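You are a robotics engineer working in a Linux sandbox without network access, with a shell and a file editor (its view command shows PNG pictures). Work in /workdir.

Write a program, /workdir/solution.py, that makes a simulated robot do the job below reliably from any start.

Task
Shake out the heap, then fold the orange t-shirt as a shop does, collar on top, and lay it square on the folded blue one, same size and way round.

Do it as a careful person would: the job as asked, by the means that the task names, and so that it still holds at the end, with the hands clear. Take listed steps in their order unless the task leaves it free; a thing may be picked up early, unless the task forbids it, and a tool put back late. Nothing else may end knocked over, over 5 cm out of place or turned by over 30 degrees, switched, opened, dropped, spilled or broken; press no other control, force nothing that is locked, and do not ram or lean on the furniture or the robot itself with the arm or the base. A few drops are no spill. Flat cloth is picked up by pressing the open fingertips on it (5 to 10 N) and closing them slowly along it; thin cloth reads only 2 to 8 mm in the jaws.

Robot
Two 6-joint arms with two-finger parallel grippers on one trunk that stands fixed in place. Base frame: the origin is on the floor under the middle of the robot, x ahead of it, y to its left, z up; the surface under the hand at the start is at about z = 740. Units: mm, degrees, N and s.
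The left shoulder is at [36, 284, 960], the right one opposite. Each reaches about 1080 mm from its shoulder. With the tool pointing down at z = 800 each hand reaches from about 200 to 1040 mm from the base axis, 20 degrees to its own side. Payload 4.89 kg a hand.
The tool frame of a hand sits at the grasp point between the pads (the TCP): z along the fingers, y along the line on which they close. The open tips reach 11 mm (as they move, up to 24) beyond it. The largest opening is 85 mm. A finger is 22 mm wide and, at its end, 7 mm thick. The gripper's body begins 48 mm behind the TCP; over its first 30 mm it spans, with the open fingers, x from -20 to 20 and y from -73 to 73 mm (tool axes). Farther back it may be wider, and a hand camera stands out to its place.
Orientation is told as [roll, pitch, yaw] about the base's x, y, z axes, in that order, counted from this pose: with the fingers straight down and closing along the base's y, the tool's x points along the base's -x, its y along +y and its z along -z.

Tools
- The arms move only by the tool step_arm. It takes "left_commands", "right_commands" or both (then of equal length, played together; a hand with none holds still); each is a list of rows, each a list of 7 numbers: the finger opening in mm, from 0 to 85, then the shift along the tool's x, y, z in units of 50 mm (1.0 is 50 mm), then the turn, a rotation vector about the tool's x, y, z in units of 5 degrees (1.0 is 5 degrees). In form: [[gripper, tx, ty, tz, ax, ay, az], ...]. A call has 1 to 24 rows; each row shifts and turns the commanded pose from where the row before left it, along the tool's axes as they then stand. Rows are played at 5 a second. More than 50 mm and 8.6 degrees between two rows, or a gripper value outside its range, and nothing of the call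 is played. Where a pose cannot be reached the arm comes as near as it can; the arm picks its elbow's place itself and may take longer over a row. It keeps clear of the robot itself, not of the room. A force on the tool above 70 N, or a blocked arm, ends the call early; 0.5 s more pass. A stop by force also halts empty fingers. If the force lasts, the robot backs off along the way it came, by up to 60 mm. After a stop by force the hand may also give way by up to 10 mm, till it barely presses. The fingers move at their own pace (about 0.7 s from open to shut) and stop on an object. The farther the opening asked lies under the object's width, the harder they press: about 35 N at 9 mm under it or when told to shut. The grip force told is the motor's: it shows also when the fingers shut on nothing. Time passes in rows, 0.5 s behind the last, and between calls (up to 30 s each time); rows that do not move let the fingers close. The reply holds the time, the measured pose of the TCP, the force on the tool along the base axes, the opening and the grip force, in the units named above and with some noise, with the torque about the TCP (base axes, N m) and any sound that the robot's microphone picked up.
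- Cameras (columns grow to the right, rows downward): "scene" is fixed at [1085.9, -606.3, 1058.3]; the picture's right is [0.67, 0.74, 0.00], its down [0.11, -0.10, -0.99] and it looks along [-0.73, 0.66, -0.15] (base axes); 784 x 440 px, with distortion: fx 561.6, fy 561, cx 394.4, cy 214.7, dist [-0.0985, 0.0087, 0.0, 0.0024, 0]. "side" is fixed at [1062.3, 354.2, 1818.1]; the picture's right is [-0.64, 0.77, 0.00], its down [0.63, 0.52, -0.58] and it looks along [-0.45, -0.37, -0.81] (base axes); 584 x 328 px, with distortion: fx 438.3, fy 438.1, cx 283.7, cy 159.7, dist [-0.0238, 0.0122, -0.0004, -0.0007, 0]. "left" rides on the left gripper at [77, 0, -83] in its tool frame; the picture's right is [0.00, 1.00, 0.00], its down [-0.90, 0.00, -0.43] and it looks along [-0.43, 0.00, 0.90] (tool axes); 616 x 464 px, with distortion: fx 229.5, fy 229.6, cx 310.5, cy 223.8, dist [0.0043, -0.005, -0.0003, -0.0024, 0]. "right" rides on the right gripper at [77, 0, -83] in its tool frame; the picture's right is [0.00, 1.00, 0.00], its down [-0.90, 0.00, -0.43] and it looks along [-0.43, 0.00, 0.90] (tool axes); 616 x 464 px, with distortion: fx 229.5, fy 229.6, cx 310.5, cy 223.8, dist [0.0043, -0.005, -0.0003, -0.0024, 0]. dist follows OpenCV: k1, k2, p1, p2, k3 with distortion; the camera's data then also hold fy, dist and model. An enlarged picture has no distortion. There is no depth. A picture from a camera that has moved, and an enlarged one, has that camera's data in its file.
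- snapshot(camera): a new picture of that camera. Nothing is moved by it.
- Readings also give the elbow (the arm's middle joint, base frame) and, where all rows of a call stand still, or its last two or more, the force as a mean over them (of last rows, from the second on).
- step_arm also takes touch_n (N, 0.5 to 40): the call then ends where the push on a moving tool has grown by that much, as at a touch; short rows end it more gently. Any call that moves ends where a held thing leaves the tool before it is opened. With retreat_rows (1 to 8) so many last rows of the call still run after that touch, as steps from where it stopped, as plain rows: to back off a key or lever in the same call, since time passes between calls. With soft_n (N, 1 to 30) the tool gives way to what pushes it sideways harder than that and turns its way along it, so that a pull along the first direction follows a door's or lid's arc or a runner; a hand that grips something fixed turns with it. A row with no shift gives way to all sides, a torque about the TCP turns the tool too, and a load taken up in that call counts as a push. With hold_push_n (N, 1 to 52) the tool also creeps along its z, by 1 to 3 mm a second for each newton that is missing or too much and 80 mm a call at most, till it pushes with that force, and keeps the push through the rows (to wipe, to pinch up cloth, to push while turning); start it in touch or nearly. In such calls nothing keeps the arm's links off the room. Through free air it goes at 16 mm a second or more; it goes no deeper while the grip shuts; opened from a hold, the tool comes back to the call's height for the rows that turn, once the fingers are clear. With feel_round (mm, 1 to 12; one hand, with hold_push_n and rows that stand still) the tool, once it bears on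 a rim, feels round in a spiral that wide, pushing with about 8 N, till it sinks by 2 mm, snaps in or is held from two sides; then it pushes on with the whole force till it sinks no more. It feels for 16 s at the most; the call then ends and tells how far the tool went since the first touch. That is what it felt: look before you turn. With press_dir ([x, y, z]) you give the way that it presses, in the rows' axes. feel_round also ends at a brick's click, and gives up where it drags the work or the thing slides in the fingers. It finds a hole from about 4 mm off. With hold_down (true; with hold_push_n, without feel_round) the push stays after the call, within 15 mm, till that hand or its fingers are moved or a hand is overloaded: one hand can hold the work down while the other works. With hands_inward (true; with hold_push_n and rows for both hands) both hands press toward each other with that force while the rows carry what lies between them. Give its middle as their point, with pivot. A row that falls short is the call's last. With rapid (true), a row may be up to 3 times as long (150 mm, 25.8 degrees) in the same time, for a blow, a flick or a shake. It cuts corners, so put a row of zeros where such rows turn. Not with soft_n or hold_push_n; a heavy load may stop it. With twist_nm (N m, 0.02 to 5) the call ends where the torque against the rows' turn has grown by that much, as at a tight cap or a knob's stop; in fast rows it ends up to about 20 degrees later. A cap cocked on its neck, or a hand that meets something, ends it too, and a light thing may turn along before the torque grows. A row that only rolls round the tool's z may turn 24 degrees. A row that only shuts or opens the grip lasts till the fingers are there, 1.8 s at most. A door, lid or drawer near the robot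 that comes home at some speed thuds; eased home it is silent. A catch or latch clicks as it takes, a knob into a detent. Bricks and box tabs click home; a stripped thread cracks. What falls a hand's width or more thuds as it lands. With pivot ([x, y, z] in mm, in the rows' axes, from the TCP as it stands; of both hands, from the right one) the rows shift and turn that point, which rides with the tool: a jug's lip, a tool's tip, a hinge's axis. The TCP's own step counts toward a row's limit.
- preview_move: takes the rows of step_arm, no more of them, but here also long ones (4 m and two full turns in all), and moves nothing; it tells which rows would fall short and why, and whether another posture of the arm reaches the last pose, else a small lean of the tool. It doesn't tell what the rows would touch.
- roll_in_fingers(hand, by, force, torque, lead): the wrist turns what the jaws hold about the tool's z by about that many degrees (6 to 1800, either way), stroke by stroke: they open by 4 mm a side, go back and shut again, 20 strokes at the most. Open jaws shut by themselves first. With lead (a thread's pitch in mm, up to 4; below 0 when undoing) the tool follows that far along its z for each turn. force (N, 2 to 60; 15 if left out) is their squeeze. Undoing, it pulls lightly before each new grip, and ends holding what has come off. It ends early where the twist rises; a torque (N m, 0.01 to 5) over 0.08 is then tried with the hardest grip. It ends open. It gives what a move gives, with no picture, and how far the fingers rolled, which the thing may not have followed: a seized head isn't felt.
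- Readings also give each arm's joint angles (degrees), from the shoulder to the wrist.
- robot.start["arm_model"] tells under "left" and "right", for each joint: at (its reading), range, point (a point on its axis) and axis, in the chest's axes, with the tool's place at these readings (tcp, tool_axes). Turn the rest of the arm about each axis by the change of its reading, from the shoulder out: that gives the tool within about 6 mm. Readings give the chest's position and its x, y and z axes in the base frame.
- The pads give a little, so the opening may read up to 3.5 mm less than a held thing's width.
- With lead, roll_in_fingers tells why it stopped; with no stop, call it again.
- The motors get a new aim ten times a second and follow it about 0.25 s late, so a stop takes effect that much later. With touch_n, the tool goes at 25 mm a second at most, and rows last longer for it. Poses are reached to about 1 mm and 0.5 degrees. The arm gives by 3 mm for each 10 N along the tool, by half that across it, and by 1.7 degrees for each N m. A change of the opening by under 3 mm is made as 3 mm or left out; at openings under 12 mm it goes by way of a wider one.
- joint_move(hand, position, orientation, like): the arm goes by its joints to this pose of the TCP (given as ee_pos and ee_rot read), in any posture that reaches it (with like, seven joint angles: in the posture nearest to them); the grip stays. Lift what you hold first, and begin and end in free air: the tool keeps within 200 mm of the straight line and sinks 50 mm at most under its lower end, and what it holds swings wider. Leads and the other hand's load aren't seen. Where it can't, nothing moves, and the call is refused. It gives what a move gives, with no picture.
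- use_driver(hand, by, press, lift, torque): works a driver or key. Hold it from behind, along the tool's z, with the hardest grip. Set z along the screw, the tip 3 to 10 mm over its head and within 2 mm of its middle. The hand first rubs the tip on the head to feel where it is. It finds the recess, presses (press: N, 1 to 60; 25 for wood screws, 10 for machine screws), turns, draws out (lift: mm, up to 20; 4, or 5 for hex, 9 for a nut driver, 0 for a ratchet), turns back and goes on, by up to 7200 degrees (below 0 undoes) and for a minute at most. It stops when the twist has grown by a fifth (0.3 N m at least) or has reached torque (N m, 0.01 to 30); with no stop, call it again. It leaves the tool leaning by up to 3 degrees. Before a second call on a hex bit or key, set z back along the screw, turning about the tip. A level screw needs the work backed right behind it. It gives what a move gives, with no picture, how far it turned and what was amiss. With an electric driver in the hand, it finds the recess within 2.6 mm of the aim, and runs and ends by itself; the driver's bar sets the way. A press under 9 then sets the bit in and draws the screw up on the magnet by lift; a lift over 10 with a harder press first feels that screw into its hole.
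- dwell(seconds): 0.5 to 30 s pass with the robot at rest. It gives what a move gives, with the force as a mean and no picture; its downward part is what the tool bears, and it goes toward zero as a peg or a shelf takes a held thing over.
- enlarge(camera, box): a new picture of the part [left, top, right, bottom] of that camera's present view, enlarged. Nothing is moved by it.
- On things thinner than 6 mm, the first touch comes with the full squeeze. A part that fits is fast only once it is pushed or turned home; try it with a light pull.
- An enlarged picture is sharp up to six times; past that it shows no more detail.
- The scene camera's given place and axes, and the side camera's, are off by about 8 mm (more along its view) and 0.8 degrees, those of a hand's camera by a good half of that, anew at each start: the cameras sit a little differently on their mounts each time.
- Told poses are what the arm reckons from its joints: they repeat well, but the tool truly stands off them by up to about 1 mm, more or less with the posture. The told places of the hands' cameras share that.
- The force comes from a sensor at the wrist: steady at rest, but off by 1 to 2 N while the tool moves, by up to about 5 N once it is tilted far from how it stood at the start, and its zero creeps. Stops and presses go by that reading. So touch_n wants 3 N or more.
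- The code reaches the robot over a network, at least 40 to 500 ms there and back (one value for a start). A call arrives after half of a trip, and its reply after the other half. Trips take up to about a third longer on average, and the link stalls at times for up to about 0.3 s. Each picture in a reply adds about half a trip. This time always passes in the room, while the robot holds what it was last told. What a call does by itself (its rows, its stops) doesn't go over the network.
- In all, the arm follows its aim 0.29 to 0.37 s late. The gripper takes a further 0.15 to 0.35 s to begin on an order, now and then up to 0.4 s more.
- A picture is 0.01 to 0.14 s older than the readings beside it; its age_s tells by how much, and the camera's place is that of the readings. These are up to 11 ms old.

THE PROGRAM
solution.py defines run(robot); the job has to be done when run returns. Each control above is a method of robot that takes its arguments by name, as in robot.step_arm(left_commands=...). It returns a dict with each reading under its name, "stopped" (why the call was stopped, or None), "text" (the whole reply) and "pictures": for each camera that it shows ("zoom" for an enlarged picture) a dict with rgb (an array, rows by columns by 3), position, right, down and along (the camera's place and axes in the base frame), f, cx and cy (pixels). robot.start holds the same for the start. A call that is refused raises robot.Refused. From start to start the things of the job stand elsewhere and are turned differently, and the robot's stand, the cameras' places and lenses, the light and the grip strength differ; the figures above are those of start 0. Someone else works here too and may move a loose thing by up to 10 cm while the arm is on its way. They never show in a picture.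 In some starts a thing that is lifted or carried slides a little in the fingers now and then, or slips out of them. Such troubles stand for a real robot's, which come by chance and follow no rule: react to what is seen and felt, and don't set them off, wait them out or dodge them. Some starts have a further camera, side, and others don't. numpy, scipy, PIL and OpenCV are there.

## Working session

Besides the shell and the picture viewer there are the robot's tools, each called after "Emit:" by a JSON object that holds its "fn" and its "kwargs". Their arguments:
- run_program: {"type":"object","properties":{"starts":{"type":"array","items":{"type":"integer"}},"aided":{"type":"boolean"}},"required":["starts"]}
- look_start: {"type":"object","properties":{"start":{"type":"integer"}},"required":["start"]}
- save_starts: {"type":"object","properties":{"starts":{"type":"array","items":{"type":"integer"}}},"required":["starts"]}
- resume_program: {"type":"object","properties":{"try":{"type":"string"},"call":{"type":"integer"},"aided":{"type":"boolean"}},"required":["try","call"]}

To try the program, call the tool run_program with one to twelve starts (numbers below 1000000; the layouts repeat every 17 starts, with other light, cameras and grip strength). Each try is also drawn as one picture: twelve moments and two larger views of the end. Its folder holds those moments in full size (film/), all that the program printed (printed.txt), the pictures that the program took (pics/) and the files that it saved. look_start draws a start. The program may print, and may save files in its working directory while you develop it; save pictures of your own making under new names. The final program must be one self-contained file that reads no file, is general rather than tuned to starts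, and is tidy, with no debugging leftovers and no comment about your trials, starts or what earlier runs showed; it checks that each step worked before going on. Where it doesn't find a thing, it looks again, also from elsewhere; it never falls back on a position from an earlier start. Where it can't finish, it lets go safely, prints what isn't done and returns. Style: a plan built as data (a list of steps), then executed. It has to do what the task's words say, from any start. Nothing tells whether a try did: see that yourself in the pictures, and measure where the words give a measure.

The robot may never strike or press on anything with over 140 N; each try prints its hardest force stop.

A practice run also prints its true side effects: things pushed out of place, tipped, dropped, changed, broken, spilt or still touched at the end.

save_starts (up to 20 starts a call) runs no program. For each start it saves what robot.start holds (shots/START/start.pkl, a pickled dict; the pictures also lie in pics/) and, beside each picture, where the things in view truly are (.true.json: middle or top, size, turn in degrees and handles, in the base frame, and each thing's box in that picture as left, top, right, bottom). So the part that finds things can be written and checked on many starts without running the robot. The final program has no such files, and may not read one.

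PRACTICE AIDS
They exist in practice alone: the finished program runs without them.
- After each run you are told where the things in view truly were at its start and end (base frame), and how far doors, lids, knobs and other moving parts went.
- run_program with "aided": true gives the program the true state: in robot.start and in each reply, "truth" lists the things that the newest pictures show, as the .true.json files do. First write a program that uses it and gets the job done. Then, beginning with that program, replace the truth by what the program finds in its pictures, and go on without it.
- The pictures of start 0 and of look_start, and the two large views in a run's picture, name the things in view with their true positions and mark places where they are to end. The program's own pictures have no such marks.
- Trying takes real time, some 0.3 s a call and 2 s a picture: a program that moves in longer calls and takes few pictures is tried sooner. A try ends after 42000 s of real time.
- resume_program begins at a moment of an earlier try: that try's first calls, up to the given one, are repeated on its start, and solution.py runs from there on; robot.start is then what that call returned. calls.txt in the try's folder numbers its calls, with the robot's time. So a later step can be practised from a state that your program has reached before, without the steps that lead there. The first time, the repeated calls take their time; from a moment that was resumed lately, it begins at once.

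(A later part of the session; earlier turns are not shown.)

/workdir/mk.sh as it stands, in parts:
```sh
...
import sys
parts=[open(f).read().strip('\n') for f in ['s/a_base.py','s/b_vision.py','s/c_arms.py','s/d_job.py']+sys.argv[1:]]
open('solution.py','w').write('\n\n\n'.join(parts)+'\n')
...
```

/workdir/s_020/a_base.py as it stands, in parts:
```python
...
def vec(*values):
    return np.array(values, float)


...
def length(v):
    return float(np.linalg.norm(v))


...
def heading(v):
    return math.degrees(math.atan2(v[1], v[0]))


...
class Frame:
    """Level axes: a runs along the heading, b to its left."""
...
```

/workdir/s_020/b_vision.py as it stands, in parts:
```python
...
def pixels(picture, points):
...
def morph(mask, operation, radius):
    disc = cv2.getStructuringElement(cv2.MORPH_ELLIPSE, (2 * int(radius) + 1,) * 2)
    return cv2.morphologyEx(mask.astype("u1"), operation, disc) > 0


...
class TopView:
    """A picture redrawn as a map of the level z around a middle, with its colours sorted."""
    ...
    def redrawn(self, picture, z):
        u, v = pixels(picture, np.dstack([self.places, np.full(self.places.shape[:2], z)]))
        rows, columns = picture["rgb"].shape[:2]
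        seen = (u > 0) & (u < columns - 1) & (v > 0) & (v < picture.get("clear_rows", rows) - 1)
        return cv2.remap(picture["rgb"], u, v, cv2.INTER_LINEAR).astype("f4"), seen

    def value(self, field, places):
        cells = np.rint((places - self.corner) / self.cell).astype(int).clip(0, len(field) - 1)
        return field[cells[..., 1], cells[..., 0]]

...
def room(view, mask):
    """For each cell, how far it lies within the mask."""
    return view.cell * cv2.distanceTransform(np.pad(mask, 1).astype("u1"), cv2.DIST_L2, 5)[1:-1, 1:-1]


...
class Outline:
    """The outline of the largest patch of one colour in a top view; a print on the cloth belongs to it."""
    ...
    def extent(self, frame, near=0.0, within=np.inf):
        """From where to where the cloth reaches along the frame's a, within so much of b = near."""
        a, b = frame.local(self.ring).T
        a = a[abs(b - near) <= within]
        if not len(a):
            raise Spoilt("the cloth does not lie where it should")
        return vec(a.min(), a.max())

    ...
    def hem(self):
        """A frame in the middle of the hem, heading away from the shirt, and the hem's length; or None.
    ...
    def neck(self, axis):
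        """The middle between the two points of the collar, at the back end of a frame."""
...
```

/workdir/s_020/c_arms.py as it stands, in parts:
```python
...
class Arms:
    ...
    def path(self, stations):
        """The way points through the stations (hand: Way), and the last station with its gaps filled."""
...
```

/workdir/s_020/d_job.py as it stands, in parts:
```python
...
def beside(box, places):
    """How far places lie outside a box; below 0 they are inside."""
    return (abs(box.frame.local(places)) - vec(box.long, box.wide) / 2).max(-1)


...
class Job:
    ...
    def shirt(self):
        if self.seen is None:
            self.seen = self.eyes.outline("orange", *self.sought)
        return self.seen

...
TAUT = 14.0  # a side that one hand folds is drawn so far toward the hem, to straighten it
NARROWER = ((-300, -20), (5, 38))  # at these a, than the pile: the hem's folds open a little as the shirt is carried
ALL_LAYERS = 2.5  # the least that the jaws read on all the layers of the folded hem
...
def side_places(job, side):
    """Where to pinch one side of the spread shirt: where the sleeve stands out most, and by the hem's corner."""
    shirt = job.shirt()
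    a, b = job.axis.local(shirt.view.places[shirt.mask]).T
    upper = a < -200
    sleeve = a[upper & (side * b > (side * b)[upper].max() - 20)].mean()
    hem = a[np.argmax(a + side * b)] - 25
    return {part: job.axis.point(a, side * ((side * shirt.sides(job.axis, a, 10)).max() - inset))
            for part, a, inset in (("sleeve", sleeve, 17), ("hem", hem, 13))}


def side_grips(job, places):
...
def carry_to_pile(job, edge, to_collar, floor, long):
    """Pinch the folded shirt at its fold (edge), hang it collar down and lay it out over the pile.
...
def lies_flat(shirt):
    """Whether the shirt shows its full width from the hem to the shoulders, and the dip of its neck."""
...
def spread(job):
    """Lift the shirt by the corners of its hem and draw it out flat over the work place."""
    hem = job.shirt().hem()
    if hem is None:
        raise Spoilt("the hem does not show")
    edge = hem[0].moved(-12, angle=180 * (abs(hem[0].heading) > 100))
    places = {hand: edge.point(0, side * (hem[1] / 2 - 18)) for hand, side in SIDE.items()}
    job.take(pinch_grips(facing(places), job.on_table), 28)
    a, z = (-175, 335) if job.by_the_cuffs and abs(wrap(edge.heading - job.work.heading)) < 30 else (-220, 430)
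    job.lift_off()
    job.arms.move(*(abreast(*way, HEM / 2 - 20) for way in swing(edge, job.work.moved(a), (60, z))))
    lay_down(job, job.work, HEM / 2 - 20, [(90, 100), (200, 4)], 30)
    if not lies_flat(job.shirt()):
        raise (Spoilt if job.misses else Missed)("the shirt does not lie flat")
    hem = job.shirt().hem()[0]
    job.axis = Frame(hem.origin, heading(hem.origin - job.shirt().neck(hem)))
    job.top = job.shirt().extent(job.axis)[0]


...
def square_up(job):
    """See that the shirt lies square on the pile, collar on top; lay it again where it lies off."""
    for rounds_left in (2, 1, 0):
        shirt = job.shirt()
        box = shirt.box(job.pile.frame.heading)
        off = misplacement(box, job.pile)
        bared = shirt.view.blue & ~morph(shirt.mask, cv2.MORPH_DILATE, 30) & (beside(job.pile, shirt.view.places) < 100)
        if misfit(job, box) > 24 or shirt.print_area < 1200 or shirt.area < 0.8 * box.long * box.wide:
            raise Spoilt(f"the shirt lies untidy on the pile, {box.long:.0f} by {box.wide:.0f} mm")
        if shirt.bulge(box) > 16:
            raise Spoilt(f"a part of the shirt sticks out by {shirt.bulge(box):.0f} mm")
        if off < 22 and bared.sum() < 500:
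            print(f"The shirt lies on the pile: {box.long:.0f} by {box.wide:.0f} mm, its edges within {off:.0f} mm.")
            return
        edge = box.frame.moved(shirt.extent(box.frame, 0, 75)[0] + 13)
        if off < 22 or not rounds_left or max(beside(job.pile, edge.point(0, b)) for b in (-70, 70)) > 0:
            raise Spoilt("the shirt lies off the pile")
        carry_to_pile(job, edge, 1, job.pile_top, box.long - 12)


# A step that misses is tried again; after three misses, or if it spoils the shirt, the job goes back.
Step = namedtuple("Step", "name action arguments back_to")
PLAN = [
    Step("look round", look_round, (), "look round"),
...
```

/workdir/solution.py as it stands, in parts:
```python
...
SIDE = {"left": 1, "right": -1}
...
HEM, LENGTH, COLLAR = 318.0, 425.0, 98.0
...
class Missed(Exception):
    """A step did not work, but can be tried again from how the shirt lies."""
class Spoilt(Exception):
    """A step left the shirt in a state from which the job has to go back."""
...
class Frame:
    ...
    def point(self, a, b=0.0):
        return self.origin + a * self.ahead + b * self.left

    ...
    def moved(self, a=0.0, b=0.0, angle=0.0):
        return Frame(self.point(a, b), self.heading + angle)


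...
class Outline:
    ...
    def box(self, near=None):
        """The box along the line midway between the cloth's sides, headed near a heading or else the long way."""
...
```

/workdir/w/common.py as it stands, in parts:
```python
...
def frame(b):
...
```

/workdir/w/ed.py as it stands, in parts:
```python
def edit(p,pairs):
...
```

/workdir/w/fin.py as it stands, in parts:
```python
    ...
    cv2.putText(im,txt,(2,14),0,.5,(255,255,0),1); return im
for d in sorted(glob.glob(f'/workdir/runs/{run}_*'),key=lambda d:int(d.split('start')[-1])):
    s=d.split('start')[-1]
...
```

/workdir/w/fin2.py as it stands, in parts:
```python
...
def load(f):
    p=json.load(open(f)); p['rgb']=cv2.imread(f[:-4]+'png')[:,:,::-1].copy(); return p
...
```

View /workdir/w/o1.jpg

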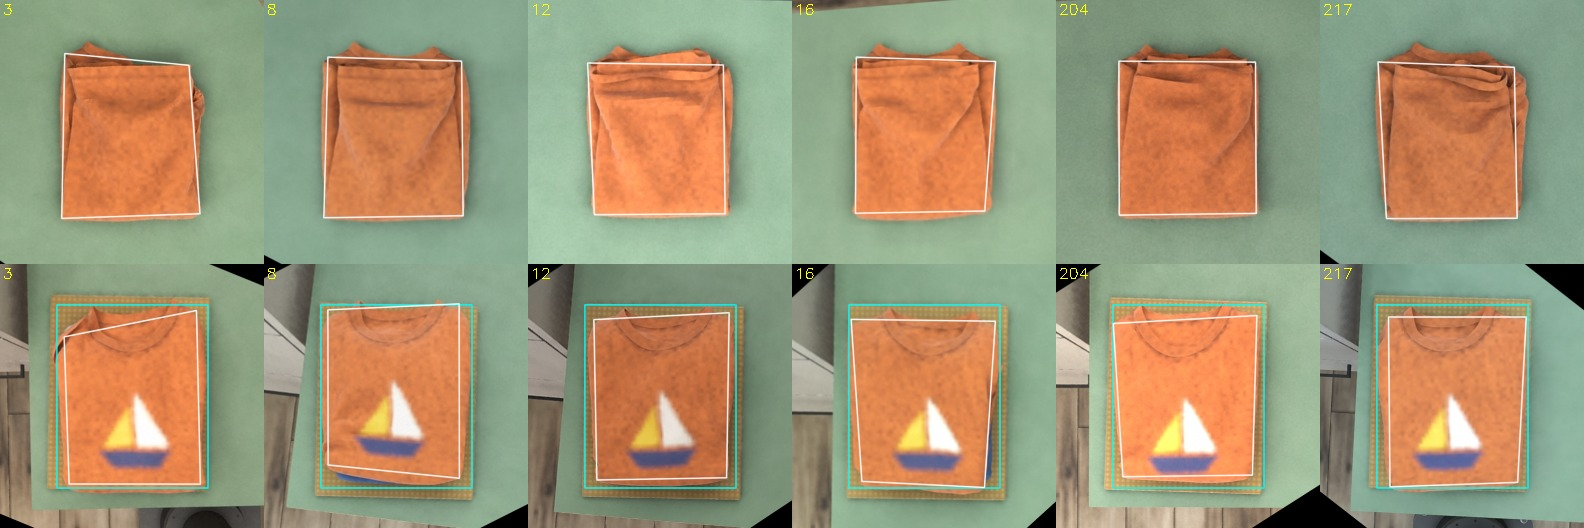

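```bash
cd /workdir && ls shots | head -50 | tr '\n' ' '; ls shots/0 shots/0/pics; python - <<'P'
import json,glob
for f in sorted(glob.glob('shots/0/pics/*side*.true.json'))[:1]:
    for t in json.load(open(f)) if isinstance(json.load(open(f)),list) else json.load(open(f)).get('things',[]):
        if any(k in t['name'] for k in ('shirt','mat')): print(t)
P
ls runs/020_start12 runs/020_start12/film; grep "^LOOK 3\|^LOOK 8" runs/020_start12/log.txt
```

```text
0 1 10 101 102 103 104 105 106 107 108 109 11 110 111 112 113 114 115 116 117 118 119 12 120 13 14 15 16 2 3 4 5 6 7 8 9 shots/0:
pics
start.pkl

shots/0/pics:
000_left.json
000_left.png
000_left.true.json
000_right.json
000_right.png
000_right.true.json
000_scene.json
000_scene.png
000_scene.true.json
000_side.json
000_side.png
000_side.true.json
{'name': 'orange t-shirt', 'centre': [742.0, -9.0, 772.0], 'corners': [[711.0, 99.0, 744.0], [688.0, -125.0, 748.0], [777.0, -112.0, 742.0], [767.0, 110.0, 743.0]], 'top_z': 851.0, 'own_corners': [[685.0, 46.0, 741.0], [740.0, -2.0, 741.0], [703.0, -113.0, 741.0], [761.0, 83.0, 741.0]], 'lies_open': 0.21, 'neck': [782.0, -86.0, 745.0], 'box': [216, 208, 293, 283]}
{'name': 'folded blue t-shirt', 'centre': [786.0, 262.0, 779.0], 'size': [189.0, 229.0, 21.0], 'yaw': -135.0, 'tilt': 0, 'foot_top_z': [769.0, 790.0], 'box': [278, 285, 376, 331]}
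{'name': 'folded white t-shirt', 'centre': [795.0, 257.0, 758.0], 'size': [189.0, 229.0, 21.0], 'yaw': -138.0, 'tilt': 0, 'foot_top_z': [746.0, 770.0], 'box': [276, 294, 285, 331]}
{'name': 'wicker mat', 'centre': [793.0, 262.0, 744.0], 'size': [230.0, 280.0, 8.0], 'yaw': -137.0, 'tilt': 0, 'foot_top_z': [740.0, 748.0], 'box': [263, 281, 383, 331]}
runs/020_start12:
calls.txt
film
film.png
log.txt
looks.pkl
pics
printed.txt
solution.py
survey.pkl

runs/020_start12/film:
00_0s.png
01_12s.png
02_24s.png
03_44s.png
04_58s.png
05_72s.png
06_84s.png
07_94s.png
08_106s.png
09_121s.png
10_137s.png
11_148s.png
LOOK 3 orange z 3.0 area 138044 print 9 whole True box [574.3 -18.8] 144.1 451x444 {'centre': [590.0, -45.0, 744.0], 'corners': [[629.0, 216.0, 751.0], [341.0, 29.0, 743.0], [636.0, -267.0, 753.0], [858.0, 12.0, 745.0]], 'own_corners': [[628.0, 212.0, 742.0], [858.0, 12.0, 745.0], [683.0, -222.0, 747.0], [348.0, 31.0, 744.0]], 'neck': [464.0, -194.0, 742.0], 'lies_open': 0.92, 'top_z': 772.0}
LOOK 8 orange z 63.5 area 38186 print 3653 whole True box [857.7 321.3] -40.6 227x189 {'centre': [852.0, 326.0, 803.0], 'corners': [[831.0, 451.0, 798.0], [729.0, 325.0, 799.0], [885.0, 190.0, 796.0], [987.0, 325.0, 799.0]], 'own_corners': [[954.0, 295.0, 796.0], [899.0, 249.0, 797.0], [855.0, 315.0, 809.0], [843.0, 280.0, 813.0]], 'neck': [937.0, 251.0, 791.0], 'lies_open': 0.27, 'top_z': 826.0}
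```

View /workdir/runs/020_start12/film.png

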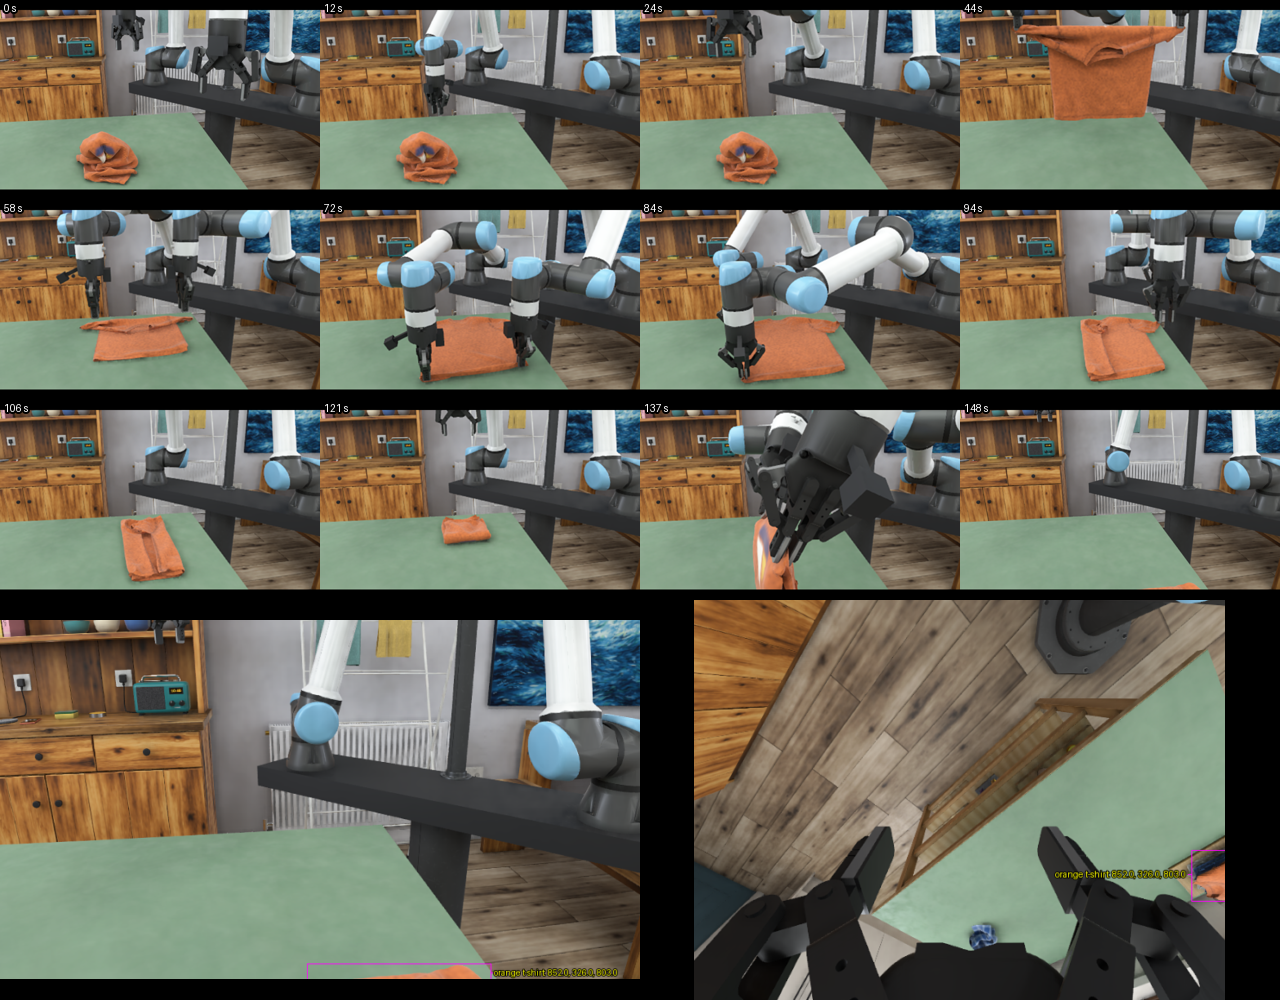

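```bash
cd /workdir && cat > w/infl.py <<'P'
import sys,glob,pickle,re,ast
exec(open('/workdir/s/a_base.py').read()); exec(open('/workdir/s/b_vision.py').read())
ims=[]
for d in sorted(glob.glob('/workdir/runs/020_*')):
    L=pickle.load(open(d+'/looks.pkl','rb')); step=None; row=[]
    for l in open(d+'/log.txt'):
        if l.startswith('STEP'): step=l[5:].strip()
        m=re.match(r'LOOK (\d+) orange z (\S+).*box \[\s*(\S+)\s+(\S+)\s*\] (\S+) (\d+)x(\d+) (\{.*)',l)
        if m and step in('spread the shirt','fold up the hem','square it up'):
            t=ast.literal_eval(m[8]); p=L[int(m[1])]; out=[]
            pts=t['own_corners'][:2] if step.startswith('spread') else t['corners']
            for c in pts:
                v=TopView(p,vec(*c[:2]),30,c[2],0.5); o=morph(v.orange,cv2.MORPH_OPEN,1)
                out.append(round(float(v.value(room(v,np.pad(o,0)),vec(*c[:2]))),1))
                im=v.redrawn(p,c[2])[0].astype('u1').copy(); cv2.circle(im,(60,60),2,(0,0,255),-1); row.append(im)
            print(d[-8:],step,out, round(length(vec(*pts[0])-pts[1])), [int(c[2]-740) for c in pts])
    ims.append(np.hstack(row[:10]))
cv2.imwrite('/workdir/w/o.jpg',np.vstack(ims)[:,:,::-1])
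P
python w/infl.py
```

```text
_start12 spread the shirt [3.9, 0.0] 305 [2, 5]
_start12 fold up the hem [0.0, 0.5, 0.0, 1.0] 187 [25, 12, 7, 6]
_start12 square it up [1.6, 1.6, 0.0, 0.0] 162 [58, 59, 56, 59]
_start16 spread the shirt [0.5, 0.0] 314 [2, 10]
_start16 fold up the hem [0.0, 0.0, 2.0, 1.1] 174 [11, 3, 11, 17]
_start16 square it up [5.5, 1.1, 0.0, 0.0] 154 [55, 58, 55, 57]
start204 spread the shirt [4.7, 0.0] 303 [4, 4]
start204 fold up the hem [0.0, 0.0, 0.0, 1.0] 171 [5, 11, 16, 14]
start204 square it up [1.0, 0.0, 0.0, 0.5] 156 [75, 69, 66, 54]
start204 square it up [0.5, 0.0, 0.0, 2.1] 162 [64, 65, 68, 61]
start217 spread the shirt [7.4, 0.0] 302 [2, 4]
start217 fold up the hem [0.0, 0.0, 0.0, 0.0] 171 [8, 5, 11, 12]
start217 square it up [0.0, 0.0, 0.0, 0.0] 160 [69, 69, 58, 62]
0_start3 spread the shirt [2.6, 0.0] 317 [2, 7]
0_start3 fold up the hem [0.0, 0.0, 0.0, 0.0] 157 [23, 7, 19, 11]
0_start3 square it up [2.9, 1.4, 0.7, 1.4] 164 [70, 78, 54, 75]
0_start8 spread the shirt [0.0, 0.0] 317 [11, 3]
0_start8 fold up the hem [0.5, 0.0, 0.0, 0.0] 193 [13, 12, 11, 9]
0_start8 square it up [1.5, 0.5, 0.0, 0.0] 165 [69, 76, 56, 50]
```

View /workdir/w/o.jpg

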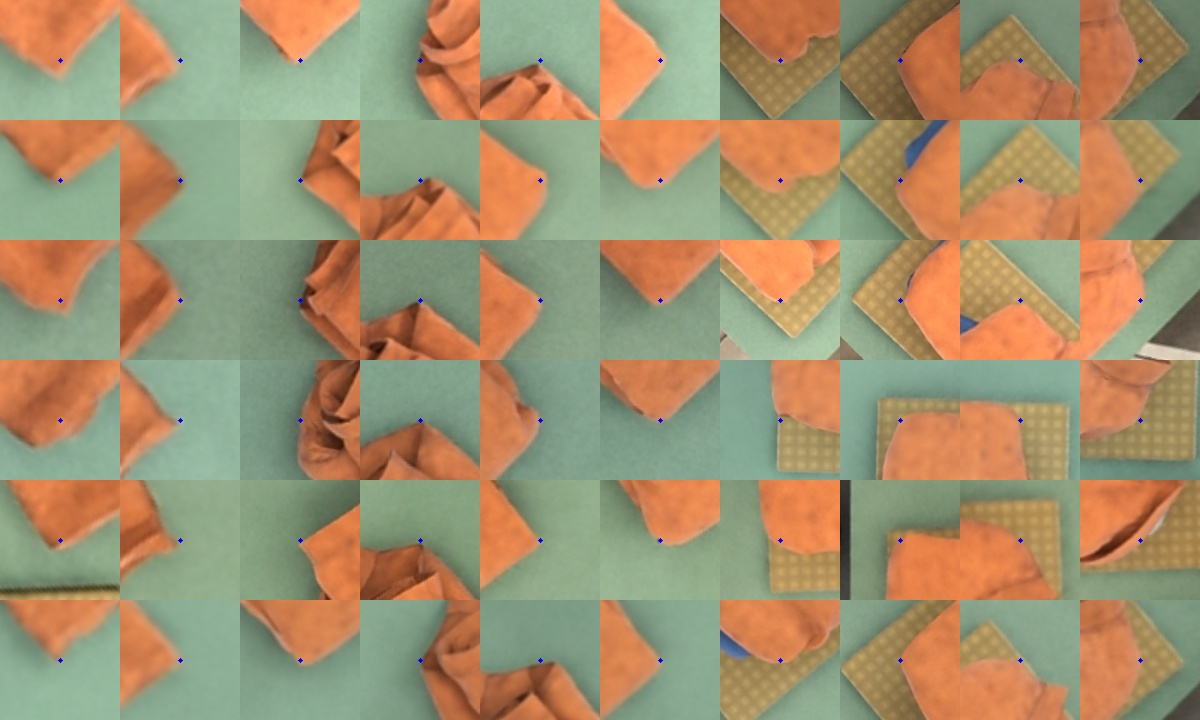

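```bash
cd /workdir && awk '/STEP lay it on the pile/,0' runs/020_start204/log.txt | cut -c1-200; python w/looks.py 020 380 -3 0 360 204
```

```text
STEP lay it on the pile
  132s w2028 n6  |l [845, 343, 326] [0, 4, -12] F[0, 0, 0] w85.1 |r [420, -602, 419] [0, 0, 0] F[0, 0, -1] w85.1
  134s w2033 n3  |l [826, 256, 328] [0, 4, -12] F[0, 0, 1] w85.1 |r [420, -602, 419] [0, 0, 0] F[0, 0, 0] w85.1
LOOK 7 blue z 44.0 area 35456 print 0 whole True box [786.4 264.6] -44.7 216x178 {'centre': [786.0, 262.0, 779.0], 'yaw': -135.0}
  137s w2041 n8  |l [505, -69, 151] [0, -6, -48] F[1, 0, 1] w49.9 |r [589, -165, 149] [0, -16, 132] F[1, -1, 0] w50.4
   glance 0 0 seen 1.0
   glance 0 0 seen 1.0
  140s w2088 n7  |l [505, -72, 8] [0, -6, -48] F[0, -1, 10] w8.3 |r [591, -164, 9] [0, -16, 132] F[2, -2, 10] w6.4
  146s w2239 n22  |l [921, 220, 258] [15, -6, -136] F[0, 1, 0] w7.2 |r [834, 130, 260] [-16, -16, 50] F[-1, -1, -2] w6.1
  149s w2337 n9  |l [768, 371, 64] [20, -6, -137] F[2, 0, 4] w7.2 |r [681, 281, 65] [-21, -15, 51] F[-2, -1, -1] w6.1
  151s w2389 n5  |l [736, 403, 148] [20, -6, -136] F[0, 1, 1] w36.5 |r [649, 313, 149] [-21, -15, 51] F[-3, -1, -2] w36.0
STEP square it up
  154s w2397 n9  |l [814, 260, 340] [0, 2, -12] F[0, 0, 1] w85.1 |r [421, -600, 419] [0, 0, 0] F[0, 0, 0] w85.1
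LOOK 8 orange z 65.5 area 36723 print 3640 whole True box [793.4 272.8] -39.7 228x183 {'centre': [784.0, 278.0, 803.0], 'corners': [[770.0, 396.0, 815.0], [660.0, 285.0, 809.0], [819.0, 143.0, 806.0],
  157s w2406 n9  |l [755, 387, 149] [0, -6, -129] F[0, -1, 1] w50.4 |r [676, 289, 150] [0, -16, 50] F[0, -1, -1] w49.9
   glance 0 0 seen 0.97
   glance 0 0 seen 1.0
  160s w2484 n6  |l [757, 385, 57] [0, -6, -130] F[1, -1, 8] w7.2 |r [677, 289, 58] [0, -16, 50] F[0, -3, 6] w6.7
  163s w2562 n10  |l [921, 218, 260] [15, -6, -136] F[0, 2, 0] w6.7 |r [834, 129, 260] [-16, -15, 50] F[-2, -2, -2] w6.1
  166s w2629 n9  |l [769, 370, 65] [20, -6, -137] F[1, 1, 1] w6.7 |r [681, 281, 66] [-21, -15, 51] F[-2, -2, -2] w6.1
  169s w2663 n5  |l [737, 402, 149] [20, -6, -137] F[0, 1, 0] w35.5 |r [648, 312, 149] [-21, -15, 51] F[-2, -1, -2] w36.0
  171s w2667 n9  |l [813, 258, 341] [0, 2, -12] F[0, 0, 1] w84.8 |r [420, -600, 420] [0, 0, 0] F[0, 0, 0] w85.1
LOOK 9 orange z 65.5 area 37944 print 3918 whole True box [790. 261.] -44.4 226x187 {'centre': [782.0, 266.0, 802.0], 'corners': [[773.0, 391.0, 804.0], [660.0, 275.0, 805.0], [797.0, 130.0, 808.0], [
  174s w2673 n6  |l [420, 602, 420] [0, 0, 0] F[0, 0, 1] w84.8 |r [420, -600, 420] [0, 0, 0] F[0, -1, 0] w85.1
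```

View /workdir/w/o.jpg

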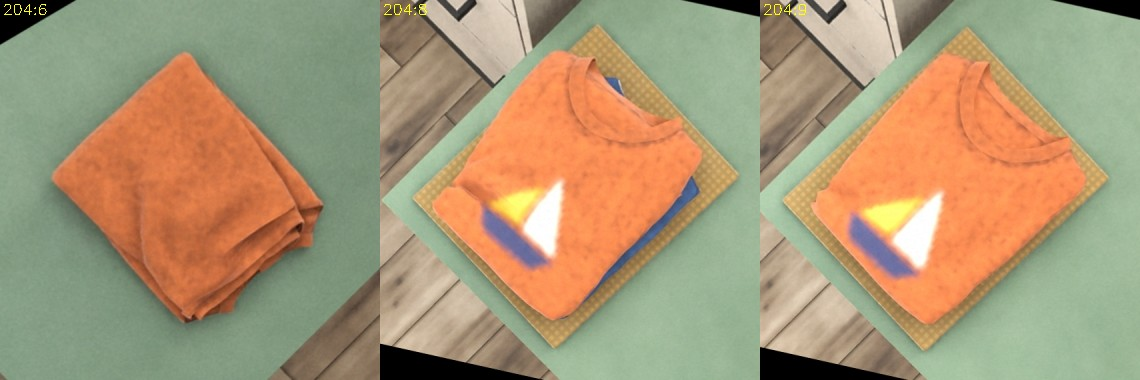

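```bash
cd /workdir && cat > w/top.py <<'P'
import sys,glob,pickle,re,ast,os
exec(open('/workdir/s/a_base.py').read()); exec(open('/workdir/s/b_vision.py').read())
ims=[]
for run in sys.argv[1:]:
  for d in sorted(glob.glob(f'/workdir/runs/{run}_*')):
    if not os.path.exists(d+'/looks.pkl'): continue
    L=pickle.load(open(d+'/looks.pkl','rb')); step=None
    for l in open(d+'/log.txt'):
        if l.startswith('STEP'): step=l[5:].strip()
        m=re.match(r'LOOK (\d+) orange z (\S+).*box \[\s*(\S+)\s+(\S+)\s*\]',l)
        if m and step=='spread the shirt':
            p=L[int(m[1])]; v=TopView(p,vec(float(m[3]),float(m[4])),384,743); o=Outline(v,v.orange)
            if o.hem() is None: continue
            h=o.hem()[0]; ax=Frame(h.origin,heading(h.origin-o.neck(h))); top=o.extent(ax)[0]
            try: pr=[round(o.extent(ax,b,w)[0]-top) for b,w in((-130,5),(-90,5),(-49,10),(0,5),(49,10),(90,5),(130,5))]
            except Spoilt: continue
            asym=[abs(pr[i]-pr[6-i]) for i in range(3)]
            print(d[14:],m[1],round(top),pr,asym,'<<<' if max(asym[1:])>14 else '')
            if max(asym[1:])>10:
                g=np.arange(-170,170,1.5); A,B=np.meshgrid(np.arange(-450,-300,1.5),g,indexing='ij'); xy=ax.origin+A[...,None]*ax.ahead+B[...,None]*ax.left
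                u,w=pixels(p,np.dstack([xy,np.full(A.shape,743)])); im=cv2.remap(p['rgb'],u,w,cv2.INTER_LINEAR)
                cv2.putText(im,d[14:]+str(asym),(2,95),0,.4,(255,255,0),1); ims.append(im)
while len(ims)%5: ims.append(ims[0]*0)
cv2.imwrite('/workdir/w/o.jpg',np.vstack([np.hstack(ims[i:i+5]) for i in range(0,len(ims),5)])[:,:,::-1])
P
python w/top.py 012 013 014 015 016 017 018 020
```

```text
012_start1 3 -428 [38, 20, 0, 17, 8, 27, 43] [5, 7, 8] 
012_start4 3 -410 [41, 26, 0, 11, 4, 24, 36] [5, 2, 4] 
012_start5 3 -436 [43, 23, 0, 15, 9, 30, 42] [1, 7, 9] 
012_start8 3 -424 [40, 20, 0, 17, 30, 38, 47] [7, 18, 30] <<<
012_start8 12 -386 [186, 108, 26, 9, 33, 59, 81] [105, 49, 7] <<<
015_start13 3 -420 [43, 24, 0, 14, 9, 28, 43] [0, 4, 9] 
015_start15 3 -425 [39, 19, 0, 16, 6, 26, 42] [3, 7, 6] 
015_start21 3 -415 [46, 32, 18, 2, 17, 42, 58] [12, 10, 1] 
015_start30 3 -416 [39, 22, 0, 15, 4, 27, 47] [8, 5, 4] 
015_start32 3 -425 [45, 25, 0, 13, 6, 26, 41] [4, 1, 6] 
015_start4 3 -433 [43, 25, 0, 15, 14, 33, 44] [1, 8, 14] 
016_start10 3 -424 [44, 26, 0, 14, 13, 33, 46] [2, 7, 13] 
016_start12 3 -421 [44, 25, 0, 17, 39, 45, 49] [5, 20, 39] <<<
016_start15 3 -426 [37, 19, 0, 14, 3, 23, 43] [6, 4, 3] 
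016_start16 3 -425 [39, 21, 0, 15, 13, 30, 44] [5, 9, 13] 
016_start4 3 -427 [40, 22, 0, 15, 9, 29, 44] [4, 7, 9] 
016_start6 3 -417 [41, 25, 0, 12, 11, 31, 44] [3, 6, 11] 
016_start6 6 -355 [3, 7, 12, 14, 15, 16, 16] [13, 9, 3] 
017_start1 3 -409 [34, 16, 4, 0, 0, 17, 32] [2, 1, 4] 
017_start1 4 -409 [34, 16, 4, 1, 0, 17, 32] [2, 1, 4] 
017_start1 5 -434 [34, 20, 0, 9, 9, 26, 40] [6, 6, 9] 
017_start14 3 -428 [43, 25, 0, 17, 23, 35, 44] [1, 10, 23] <<<
017_start14 11 -414 [46, 28, 10, 2, 13, 28, 40] [6, 0, 3] 
017_start14 12 -414 [46, 27, 10, 3, 14, 28, 40] [6, 1, 4] 
017_start14 13 -422 [41, 21, 0, 8, 9, 22, 37] [4, 1, 9] 
017_start2 3 -421 [42, 24, 0, 16, 30, 40, 44] [2, 16, 30] <<<
017_start2 4 -421 [42, 25, 0, 15, 29, 41, 44] [2, 16, 29] <<<
017_start2 5 -422 [38, 22, 1, 14, 10, 31, 43] [5, 9, 9] 
017_start3 4 -416 [36, 18, 0, 30, 18, 30, 41] [5, 12, 18] <<<
017_start7 3 -419 [47, 27, 0, 15, 13, 32, 42] [5, 5, 13] 
017_start7 11 -361 [2, 1, 7, 31, 50, 64, 79] [77, 63, 43] <<<
017_start7 12 -362 [2, 1, 7, 31, 50, 64, 79] [77, 63, 43] <<<
017_start7 13 -427 [33, 20, 0, 14, 2, 26, 30] [3, 6, 2] 
017_start7 17 -428 [45, 31, 19, 17, 0, 19, 35] [10, 12, 19] <<<
017_start8 3 -416 [41, 24, 0, 13, 13, 35, 48] [7, 11, 13] 
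017_start8 20 -394 [50, 25, 3, 13, 0, 18, 37] [13, 7, 3] 
020_start12 3 -427 [44, 26, 0, 12, 7, 27, 40] [4, 1, 7] 
020_start16 3 -426 [41, 23, 0, 14, 2, 21, 41] [0, 2, 2] 
020_start204 3 -428 [40, 22, 0, 14, 6, 25, 39] [1, 3, 6] 
020_start217 3 -418 [42, 25, 4, 13, 16, 40, 54] [12, 15, 12] <<<
020_start3 3 -419 [35, 19, 0, 30, 41, 47, 51] [16, 28, 41] <<<
020_start8 3 -432 [42, 24, 0, 14, 12, 30, 44] [2, 6, 12] 
```

View /workdir/w/o.jpg

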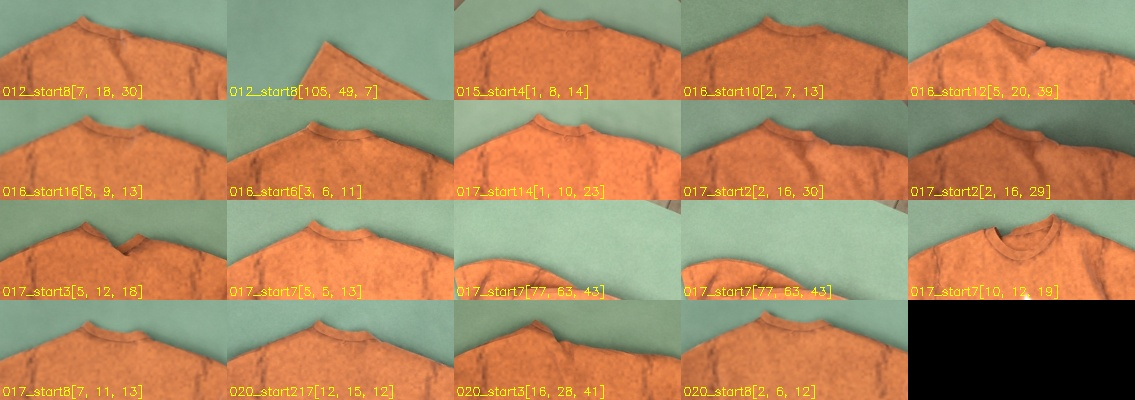

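```bash
cd /workdir && python - <<'P'
exec(open('w/ed.py').read())
edit('s/d_job.py',[
('NARROWER = ((-300, -20), (5, 38))','NARROWER = ((-300, -20), (1, 36))'),
('''    if not lies_flat(job.shirt()):
        raise (Spoilt if job.misses else Missed)("the shirt does not lie flat")
    hem = job.shirt().hem()[0]
    job.axis = Frame(hem.origin, heading(hem.origin - job.shirt().neck(hem)))
    job.top = job.shirt().extent(job.axis)[0]
''','''    shirt = job.shirt()
    if not lies_flat(shirt):
        raise (Spoilt if job.misses else Missed)("the shirt does not lie flat")
    hem = shirt.hem()[0]
    axis = Frame(hem.origin, heading(hem.origin - shirt.neck(hem)))
    if np.ptp([shirt.extent(axis, side * COLLAR / 2, 10)[0] for side in SIDE.values()]) > 22 and not job.misses:
        raise Missed("a point of the collar lies tucked under")
    job.axis, job.top = axis, shirt.extent(axis)[0]
'''),
('''        if off < 22 and bared.sum() < 500:
            print(f"The shirt lies on the pile: {box.long:.0f} by {box.wide:.0f} mm, its edges within {off:.0f} mm.")
            return
        edge = box.frame.moved(shirt.extent(box.frame, 0, 75)[0] + 13)
        if off < 22 or not rounds_left or max(beside(job.pile, edge.point(0, b)) for b in (-70, 70)) > 0:
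            raise Spoilt("the shirt lies off the pile")
        carry_to_pile(job, edge, 1, job.pile_top, box.long - 12)
''','''        edge = box.frame.moved(shirt.extent(box.frame, 0, 75)[0] + 13)
        if off > 17 and rounds_left and all(beside(job.pile, edge.point(0, b)) < 0 for b in (-70, 70)):
            carry_to_pile(job, edge, 1, job.pile_top, box.long - 12)
        elif off > 22 or bared.sum() > 500:
            raise Spoilt("the shirt lies off the pile")
        else:
            print(f"The shirt lies on the pile: {box.long:.0f} by {box.wide:.0f} mm, its edges within {off:.0f} mm.")
            return
'''),
])
P
./mk.sh; awk 'length>120' solution.py; python -m pyflakes solution.py 2>&1 | head; python -c "import solution" ; sed -n '/^def square_up/,/^# A step/p' solution.py; cat w/fin2.py
```

```text
python3.13: No module named pyflakes
def square_up(job):
    """See that the shirt lies square on the pile, collar on top; lay it again where it lies off."""
    for rounds_left in (2, 1, 0):
        shirt = job.shirt()
        box = shirt.box(job.pile.frame.heading)
        off = misplacement(box, job.pile)
        bared = shirt.view.blue & ~morph(shirt.mask, cv2.MORPH_DILATE, 30) & (beside(job.pile, shirt.view.places) < 100)
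        if misfit(job, box) > 24 or shirt.print_area < 1200 or shirt.area < 0.8 * box.long * box.wide:
            raise Spoilt(f"the shirt lies untidy on the pile, {box.long:.0f} by {box.wide:.0f} mm")
        if shirt.bulge(box) > 16:
            raise Spoilt(f"a part of the shirt sticks out by {shirt.bulge(box):.0f} mm")
        edge = box.frame.moved(shirt.extent(box.frame, 0, 75)[0] + 13)
        if off > 17 and rounds_left and all(beside(job.pile, edge.point(0, b)) < 0 for b in (-70, 70)):
            carry_to_pile(job, edge, 1, job.pile_top, box.long - 12)
        elif off > 22 or bared.sum() > 500:
            raise Spoilt("the shirt lies off the pile")
        else:
            print(f"The shirt lies on the pile: {box.long:.0f} by {box.wide:.0f} mm, its edges within {off:.0f} mm.")
            return


# A step that misses is tried again; after three misses, or if it spoils the shirt, the job goes back.
# fin2.py RUN [starts]: last look of unaided tries against the true pile (from shots/)
import sys,glob,pickle,json,os
exec(open('/workdir/s/a_base.py').read()); exec(open('/workdir/s/b_vision.py').read())
def load(f):
    p=json.load(open(f)); p['rgb']=cv2.imread(f[:-4]+'png')[:,:,::-1].copy(); return p
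def pile(s):
    for k in [k for k in os.listdir('/workdir/shots') if int(k)%17==s%17]:
        for f in glob.glob(f'/workdir/shots/{k}/pics/*.true.json'):
            for t in json.load(open(f))['things']:
                if t['name'].startswith('folded blue'): return Frame(t['centre'],t['yaw']+90)
def draw(p,F,z,S,N,txt,box=None):
    g=np.linspace(S/2,-S/2,N*2); A,B=np.meshgrid(g,g,indexing='ij'); xy=F.origin+A[...,None]*F.ahead+B[...,None]*F.left
    u,v=pixels(p,np.dstack([xy,np.full(A.shape,740+z)])); im=cv2.resize(cv2.remap(p['rgb'],u,v,cv2.INTER_LINEAR),(N,N),interpolation=cv2.INTER_AREA)
    if box: cv2.rectangle(im,tuple(int((S/2-x)*N/S) for x in (94.5,114.5)),tuple(int((S/2+x)*N/S) for x in (94.5,114.5)),(0,255,255),1)
    cv2.putText(im,txt,(2,14),0,.5,(255,255,0),1); return im
if __name__=='__main__':
  cols=[]
  for d in sorted(glob.glob(f'/workdir/runs/{sys.argv[1]}_*')):
    s=int(d.split('start')[-1])
    if sys.argv[2:] and str(s) not in sys.argv[2:]: continue
    Z=sorted((f for f in glob.glob(d+'/pics/*zoom.json')),key=lambda f:int(os.path.basename(f).split('_')[0]))
    p=load(Z[-1]); b=load(Z[-2]); P=pile(s); src='true'
    mid=vec(*b['position'][:2])+vec(*b['along'][:2])*(b['position'][2]-790)/-b['along'][2]
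    v=TopView(b,mid,330,784); Bb=Outline(v,v.blue).collar_box()
    if P is None: P=Bb.frame; src='seen'
    v=TopView(p,P.origin,260,806); o=Outline(v,v.orange); Pc=Bb.frame; B=o.box(Pc.heading); F=B.frame; q=Pc.local(v.places[o.mask])
    S=np.array([o.sides(F,a,2) for a in np.arange(-.4,.41,.02)*B.long]); n=Pc.local(o.neck(F.moved(angle=180)))
    print(s,f'{B.long:.0f}x{B.wide:.0f} turn {wrap(F.heading-Pc.heading):.1f} fill {o.area/B.long/B.wide:.2f} bulge R/L',(B.wide/2-abs(np.median(S,0))).round(),'edges a',(vec(q[:,0].min(),q[:,0].max())-(-114.5,114.5)).round(),'b',(vec(q[:,1].min(),q[:,1].max())-(-94.5,94.5)).round(),'collar b',round(n[1]),'| pile seen vs',src,P.local(Pc.origin).round(),round(wrap(Pc.heading-P.heading)))
    k=load(Z[-4]); v=TopView(k,vec(650,-150),500,752,2.); K=Outline(v,v.orange).box(225).frame
    cols.append(np.vstack([draw(k,K,14,310,266,str(s)),draw(p,Pc,66,310,266,str(s),1)]))
  cv2.imwrite('/workdir/w/o.jpg',np.hstack(cols)[:,:,::-1],[1,92])
```

```bash
cd /workdir && rm -rf s_021 && cp -r s s_021 && md5sum solution.py
```

```text
c3ec352f7d16f95b5897247627c3226a  solution.py
```

Emit:
{"fn": "run_program", "kwargs": {"starts": [309,310,317,319,321,322]}}

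```text
start 309: the program ran to its end; ended at 457 s after 259 calls; force stops 0; side effects: none; picture: runs/021_start309/film.png
truly, at the start (base frame, mm): orange t-shirt middle [626.0, -50.0, 772.0], its own corners (two of the hem, then the upper outer ends) [[547.0, -45.0, 741.0], [620.0, -46.0, 741.0], [664.0, -154.0, 741.0], [581.0, 33.0, 741.0]], the middle of its top edge [707.0, -82.0, 745.0], 20% lying open; folded blue t-shirt middle [474.0, 240.0, 779.0], turned -91.0 degrees; folded white t-shirt middle [484.0, 242.0, 758.0], turned -94.0 degrees; wicker mat middle [479.0, 244.0, 744.0], turned -92.0 degrees; coffee mill crank middle [970.0, 496.0, 1023.0], turned to -0.0 degrees (shut 0.0, open 360.0)
truly, at the end (base frame, mm): orange t-shirt middle [470.0, 242.0, 806.0], its own corners (two of the hem, then the upper outer ends) [[543.0, 283.0, 805.0], [534.0, 193.0, 794.0], [510.0, 243.0, 809.0], [513.0, 303.0, 811.0]], the middle of its top edge [589.0, 234.0, 789.0], 28% lying open
truly, parts that move: coffee mill crank turns from 0 (shut) to 360 (open) degrees: -0 at the start, -0 to -0 on the way, -0 at the end; odds and ends drawer slides from 0 (shut) to 435 (open) mm: 0 at the start, 0 to 0 on the way, 0 at the end
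spread the shirt: a point of the collar lies tucked under
square it up: the shirt lies untidy on the pile, 227 by 121 mm
shake out the heap: the hem does not show yet
shake out the heap: the hem does not show yet
The shirt lies on the pile: 236 by 186 mm, its edges within 12 mm.

start 310: the program ran to its end; ended at 276 s after 139 calls; force stops 0; side effects: none; picture: runs/021_start310/film.png
truly, at the start (base frame, mm): orange t-shirt middle [776.0, -64.0, 772.0], its own corners (two of the hem, then the upper outer ends) [[698.0, -78.0, 741.0], [769.0, -61.0, 741.0], [836.0, -157.0, 741.0], [713.0, 6.0, 741.0]], the middle of its top edge [862.0, -77.0, 745.0], 20% lying open; folded blue t-shirt middle [581.0, 248.0, 779.0], turned -91.0 degrees; folded white t-shirt middle [591.0, 250.0, 758.0], turned -94.0 degrees; wicker mat middle [586.0, 252.0, 744.0], turned -92.0 degrees
truly, at the end (base frame, mm): orange t-shirt middle [571.0, 253.0, 806.0], its own corners (two of the hem, then the upper outer ends) [[661.0, 274.0, 797.0], [643.0, 214.0, 804.0], [600.0, 295.0, 808.0], [591.0, 259.0, 801.0]], the middle of its top edge [684.0, 253.0, 791.0], 26% lying open
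truly, parts that move: odds and ends drawer slides from 0 (shut) to 435 (open) mm: 0 at the start, 0 to 0 on the way, 0 at the end; coffee mill crank turns from 0 (shut) to 360 (open) degrees: -0 at the start, -0 to -0 on the way, -0 at the end
spread the shirt: the shirt does not lie flat
spread the shirt: the shirt does not lie flat
spread the shirt: the shirt does not lie flat
The shirt lies on the pile: 233 by 180 mm, its edges within 14 mm.

start 317: the program ran to its end; ended at 194 s after 89 calls; force stops 0; side effects: none; picture: runs/021_start317/film.png
truly, at the start (base frame, mm): orange t-shirt middle [603.0, -207.0, 772.0], its own corners (two of the hem, then the upper outer ends) [[523.0, -207.0, 741.0], [596.0, -203.0, 741.0], [647.0, -308.0, 741.0], [552.0, -127.0, 741.0]], the middle of its top edge [685.0, -233.0, 745.0], 21% lying open; folded blue t-shirt middle [415.0, 95.0, 779.0], turned -90.0 degrees; folded white t-shirt middle [425.0, 97.0, 758.0], turned -93.0 degrees; wicker mat middle [420.0, 99.0, 744.0], turned -91.0 degrees
truly, at the end (base frame, mm): orange t-shirt middle [410.0, 92.0, 805.0], its own corners (two of the hem, then the upper outer ends) [[493.0, 105.0, 792.0], [485.0, 4.0, 797.0], [412.0, 107.0, 807.0], [458.0, 54.0, 810.0]], the middle of its top edge [519.0, 88.0, 791.0], 28% lying open
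truly, parts that move: coffee mill crank turns from 0 (shut) to 360 (open) degrees: -0 at the start, -0 to -0 on the way, -0 at the end; odds and ends drawer slides from 0 (shut) to 435 (open) mm: 0 at the start, 0 to 0 on the way, 0 at the end
The shirt lies on the pile: 230 by 199 mm, its edges within 12 mm.

start 319: the program ran to its end; ended at 222 s after 102 calls; force stops 0; side effects: none; picture: runs/021_start319/film.png
truly, at the start (base frame, mm): orange t-shirt middle [679.0, -181.0, 772.0], its own corners (two of the hem, then the upper outer ends) [[602.0, -163.0, 741.0], [674.0, -175.0, 741.0], [700.0, -289.0, 741.0], [647.0, -92.0, 741.0]], the middle of its top edge [754.0, -225.0, 745.0], 20% lying open; folded blue t-shirt middle [536.0, 96.0, 779.0], turned -87.0 degrees; folded white t-shirt middle [547.0, 101.0, 758.0], turned -90.0 degrees; wicker mat middle [541.0, 101.0, 744.0], turned -89.0 degrees; coffee mill crank middle [1020.0, 346.0, 1023.0], turned to -0.0 degrees (shut 0.0, open 360.0)
truly, at the end (base frame, mm): orange t-shirt middle [523.0, 97.0, 807.0], its own corners (two of the hem, then the upper outer ends) [[607.0, 151.0, 797.0], [587.0, 66.0, 808.0], [542.0, 45.0, 809.0], [555.0, 86.0, 802.0]], the middle of its top edge [641.0, 96.0, 791.0], 27% lying open
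truly, parts that move: coffee mill crank turns from 0 (shut) to 360 (open) degrees: -0 at the start, -0 to -0 on the way, -0 at the end; odds and ends drawer slides from 0 (shut) to 435 (open) mm: 0 at the start, 0 to 0 on the way, 0 at the end; grounds drawer slides from 0 (shut) to 85 (open) mm: 0 at the start, 0 to 0 on the way, 0 at the end
spread the shirt: a point of the collar lies tucked under
The shirt lies on the pile: 241 by 180 mm, its edges within 13 mm.

start 321: the program ran to its end; ended at 238 s after 102 calls; force stops 0; side effects: none; picture: runs/021_start321/film.png
truly, at the start (base frame, mm): orange t-shirt middle [688.0, -353.0, 772.0], its own corners (two of the hem, then the upper outer ends) [[611.0, -372.0, 741.0], [681.0, -351.0, 741.0], [755.0, -441.0, 741.0], [620.0, -288.0, 741.0]], the middle of its top edge [775.0, -360.0, 745.0], 21% lying open; folded blue t-shirt middle [469.0, -59.0, 779.0], turned -93.0 degrees; folded white t-shirt middle [479.0, -59.0, 758.0], turned -95.0 degrees; wicker mat middle [474.0, -55.0, 744.0], turned -94.0 degrees
truly, at the end (base frame, mm): orange t-shirt middle [463.0, -60.0, 805.0], its own corners (two of the hem, then the upper outer ends) [[561.0, -31.0, 795.0], [523.0, -104.0, 805.0], [479.0, -93.0, 801.0], [508.0, -51.0, 805.0]], the middle of its top edge [581.0, -72.0, 789.0], 28% lying open
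truly, parts that move: coffee mill crank turns from 0 (shut) to 360 (open) degrees: -0 at the start, -0 to -0 on the way, -0 at the end; grounds drawer slides from 0 (shut) to 85 (open) mm: 0 at the start, 0 to 0 on the way, 0 at the end; odds and ends drawer slides from 0 (shut) to 435 (open) mm: 0 at the start, 0 to 0 on the way, 0 at the end
spread the shirt: a point of the collar lies tucked under
The shirt lies on the pile: 239 by 192 mm, its edges within 11 mm.

start 322: the program ran to its end; ended at 442 s after 245 calls; force stops 0; side effects: none; picture: runs/021_start322/film.png
truly, at the start (base frame, mm): orange t-shirt middle [790.0, 21.0, 772.0], its own corners (two of the hem, then the upper outer ends) [[728.0, 70.0, 741.0], [787.0, 28.0, 741.0], [761.0, -86.0, 741.0], [800.0, 115.0, 741.0]], the middle of its top edge [837.0, -52.0, 745.0], 21% lying open; folded blue t-shirt middle [877.0, 389.0, 779.0], turned -134.0 degrees; folded white t-shirt middle [887.0, 385.0, 758.0], turned -136.0 degrees; wicker mat middle [884.0, 389.0, 744.0], turned -135.0 degrees
truly, at the end (base frame, mm): orange t-shirt middle [577.0, 26.0, 748.0], its own corners (two of the hem, then the upper outer ends) [[657.0, 269.0, 758.0], [749.0, 149.0, 751.0], [508.0, -68.0, 762.0], [396.0, 65.0, 777.0]], the middle of its top edge [456.0, -123.0, 742.0], 67% lying open
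spread the shirt: the shirt does not lie flat
spread the shirt: the shirt does not lie flat
spread the shirt: the shirt does not lie flat
spread the shirt: the hem does not show
fold in the far side: the fold lies 24 mm off
spread the shirt: the hem does not show
shake out the heap: the arms did not get there (out of reach)
shake out the heap: the arms did not get there (out of reach)
shake out the heap: the arms did not get there (out of reach)
shake out the heap: the arms did not get there (out of reach)
shake out the heap: the arms did not get there (out of reach)
shake out the heap: the arms did not get there (out of reach)
shake out the heap: the arms did not get there (out of reach)
shake out the heap: the arms did not get there (out of reach)
shake out the heap: the arms did not get there (out of reach)
shake out the heap: the arms did not get there (out of reach)
shake out the heap: the arms did not get there (out of reach)
shake out the heap: the arms did not get there (out of reach)
shake out the heap: the arms did not get there (out of reach)
shake out the heap: the arms did not get there (out of reach)
shake out the heap: the arms did not get there (out of reach)
shake out the heap: the arms did not get there (out of reach)
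shake out the heap: the arms did not get there (out of reach)
shake out the heap: the arms did not get there (out of reach)
shake out the heap: the arms did not get there (out of reach)
shake out the heap: the arms did not get there (out of reach)
shake out the heap: the arms did not get there (out of reach)
shake out the heap: the arms did not get there (out of reach)
shake out the heap: the arms did not get there (out of reach)
shake out the heap: the arms did not get there (out of reach)
shake out the heap: the arms did not get there (out of reach)
Not done: shake out the heap, spread the shirt, lay it face down, fold in the far side, fold in the near side, fold up the hem, lay it on the pile, square it up
```

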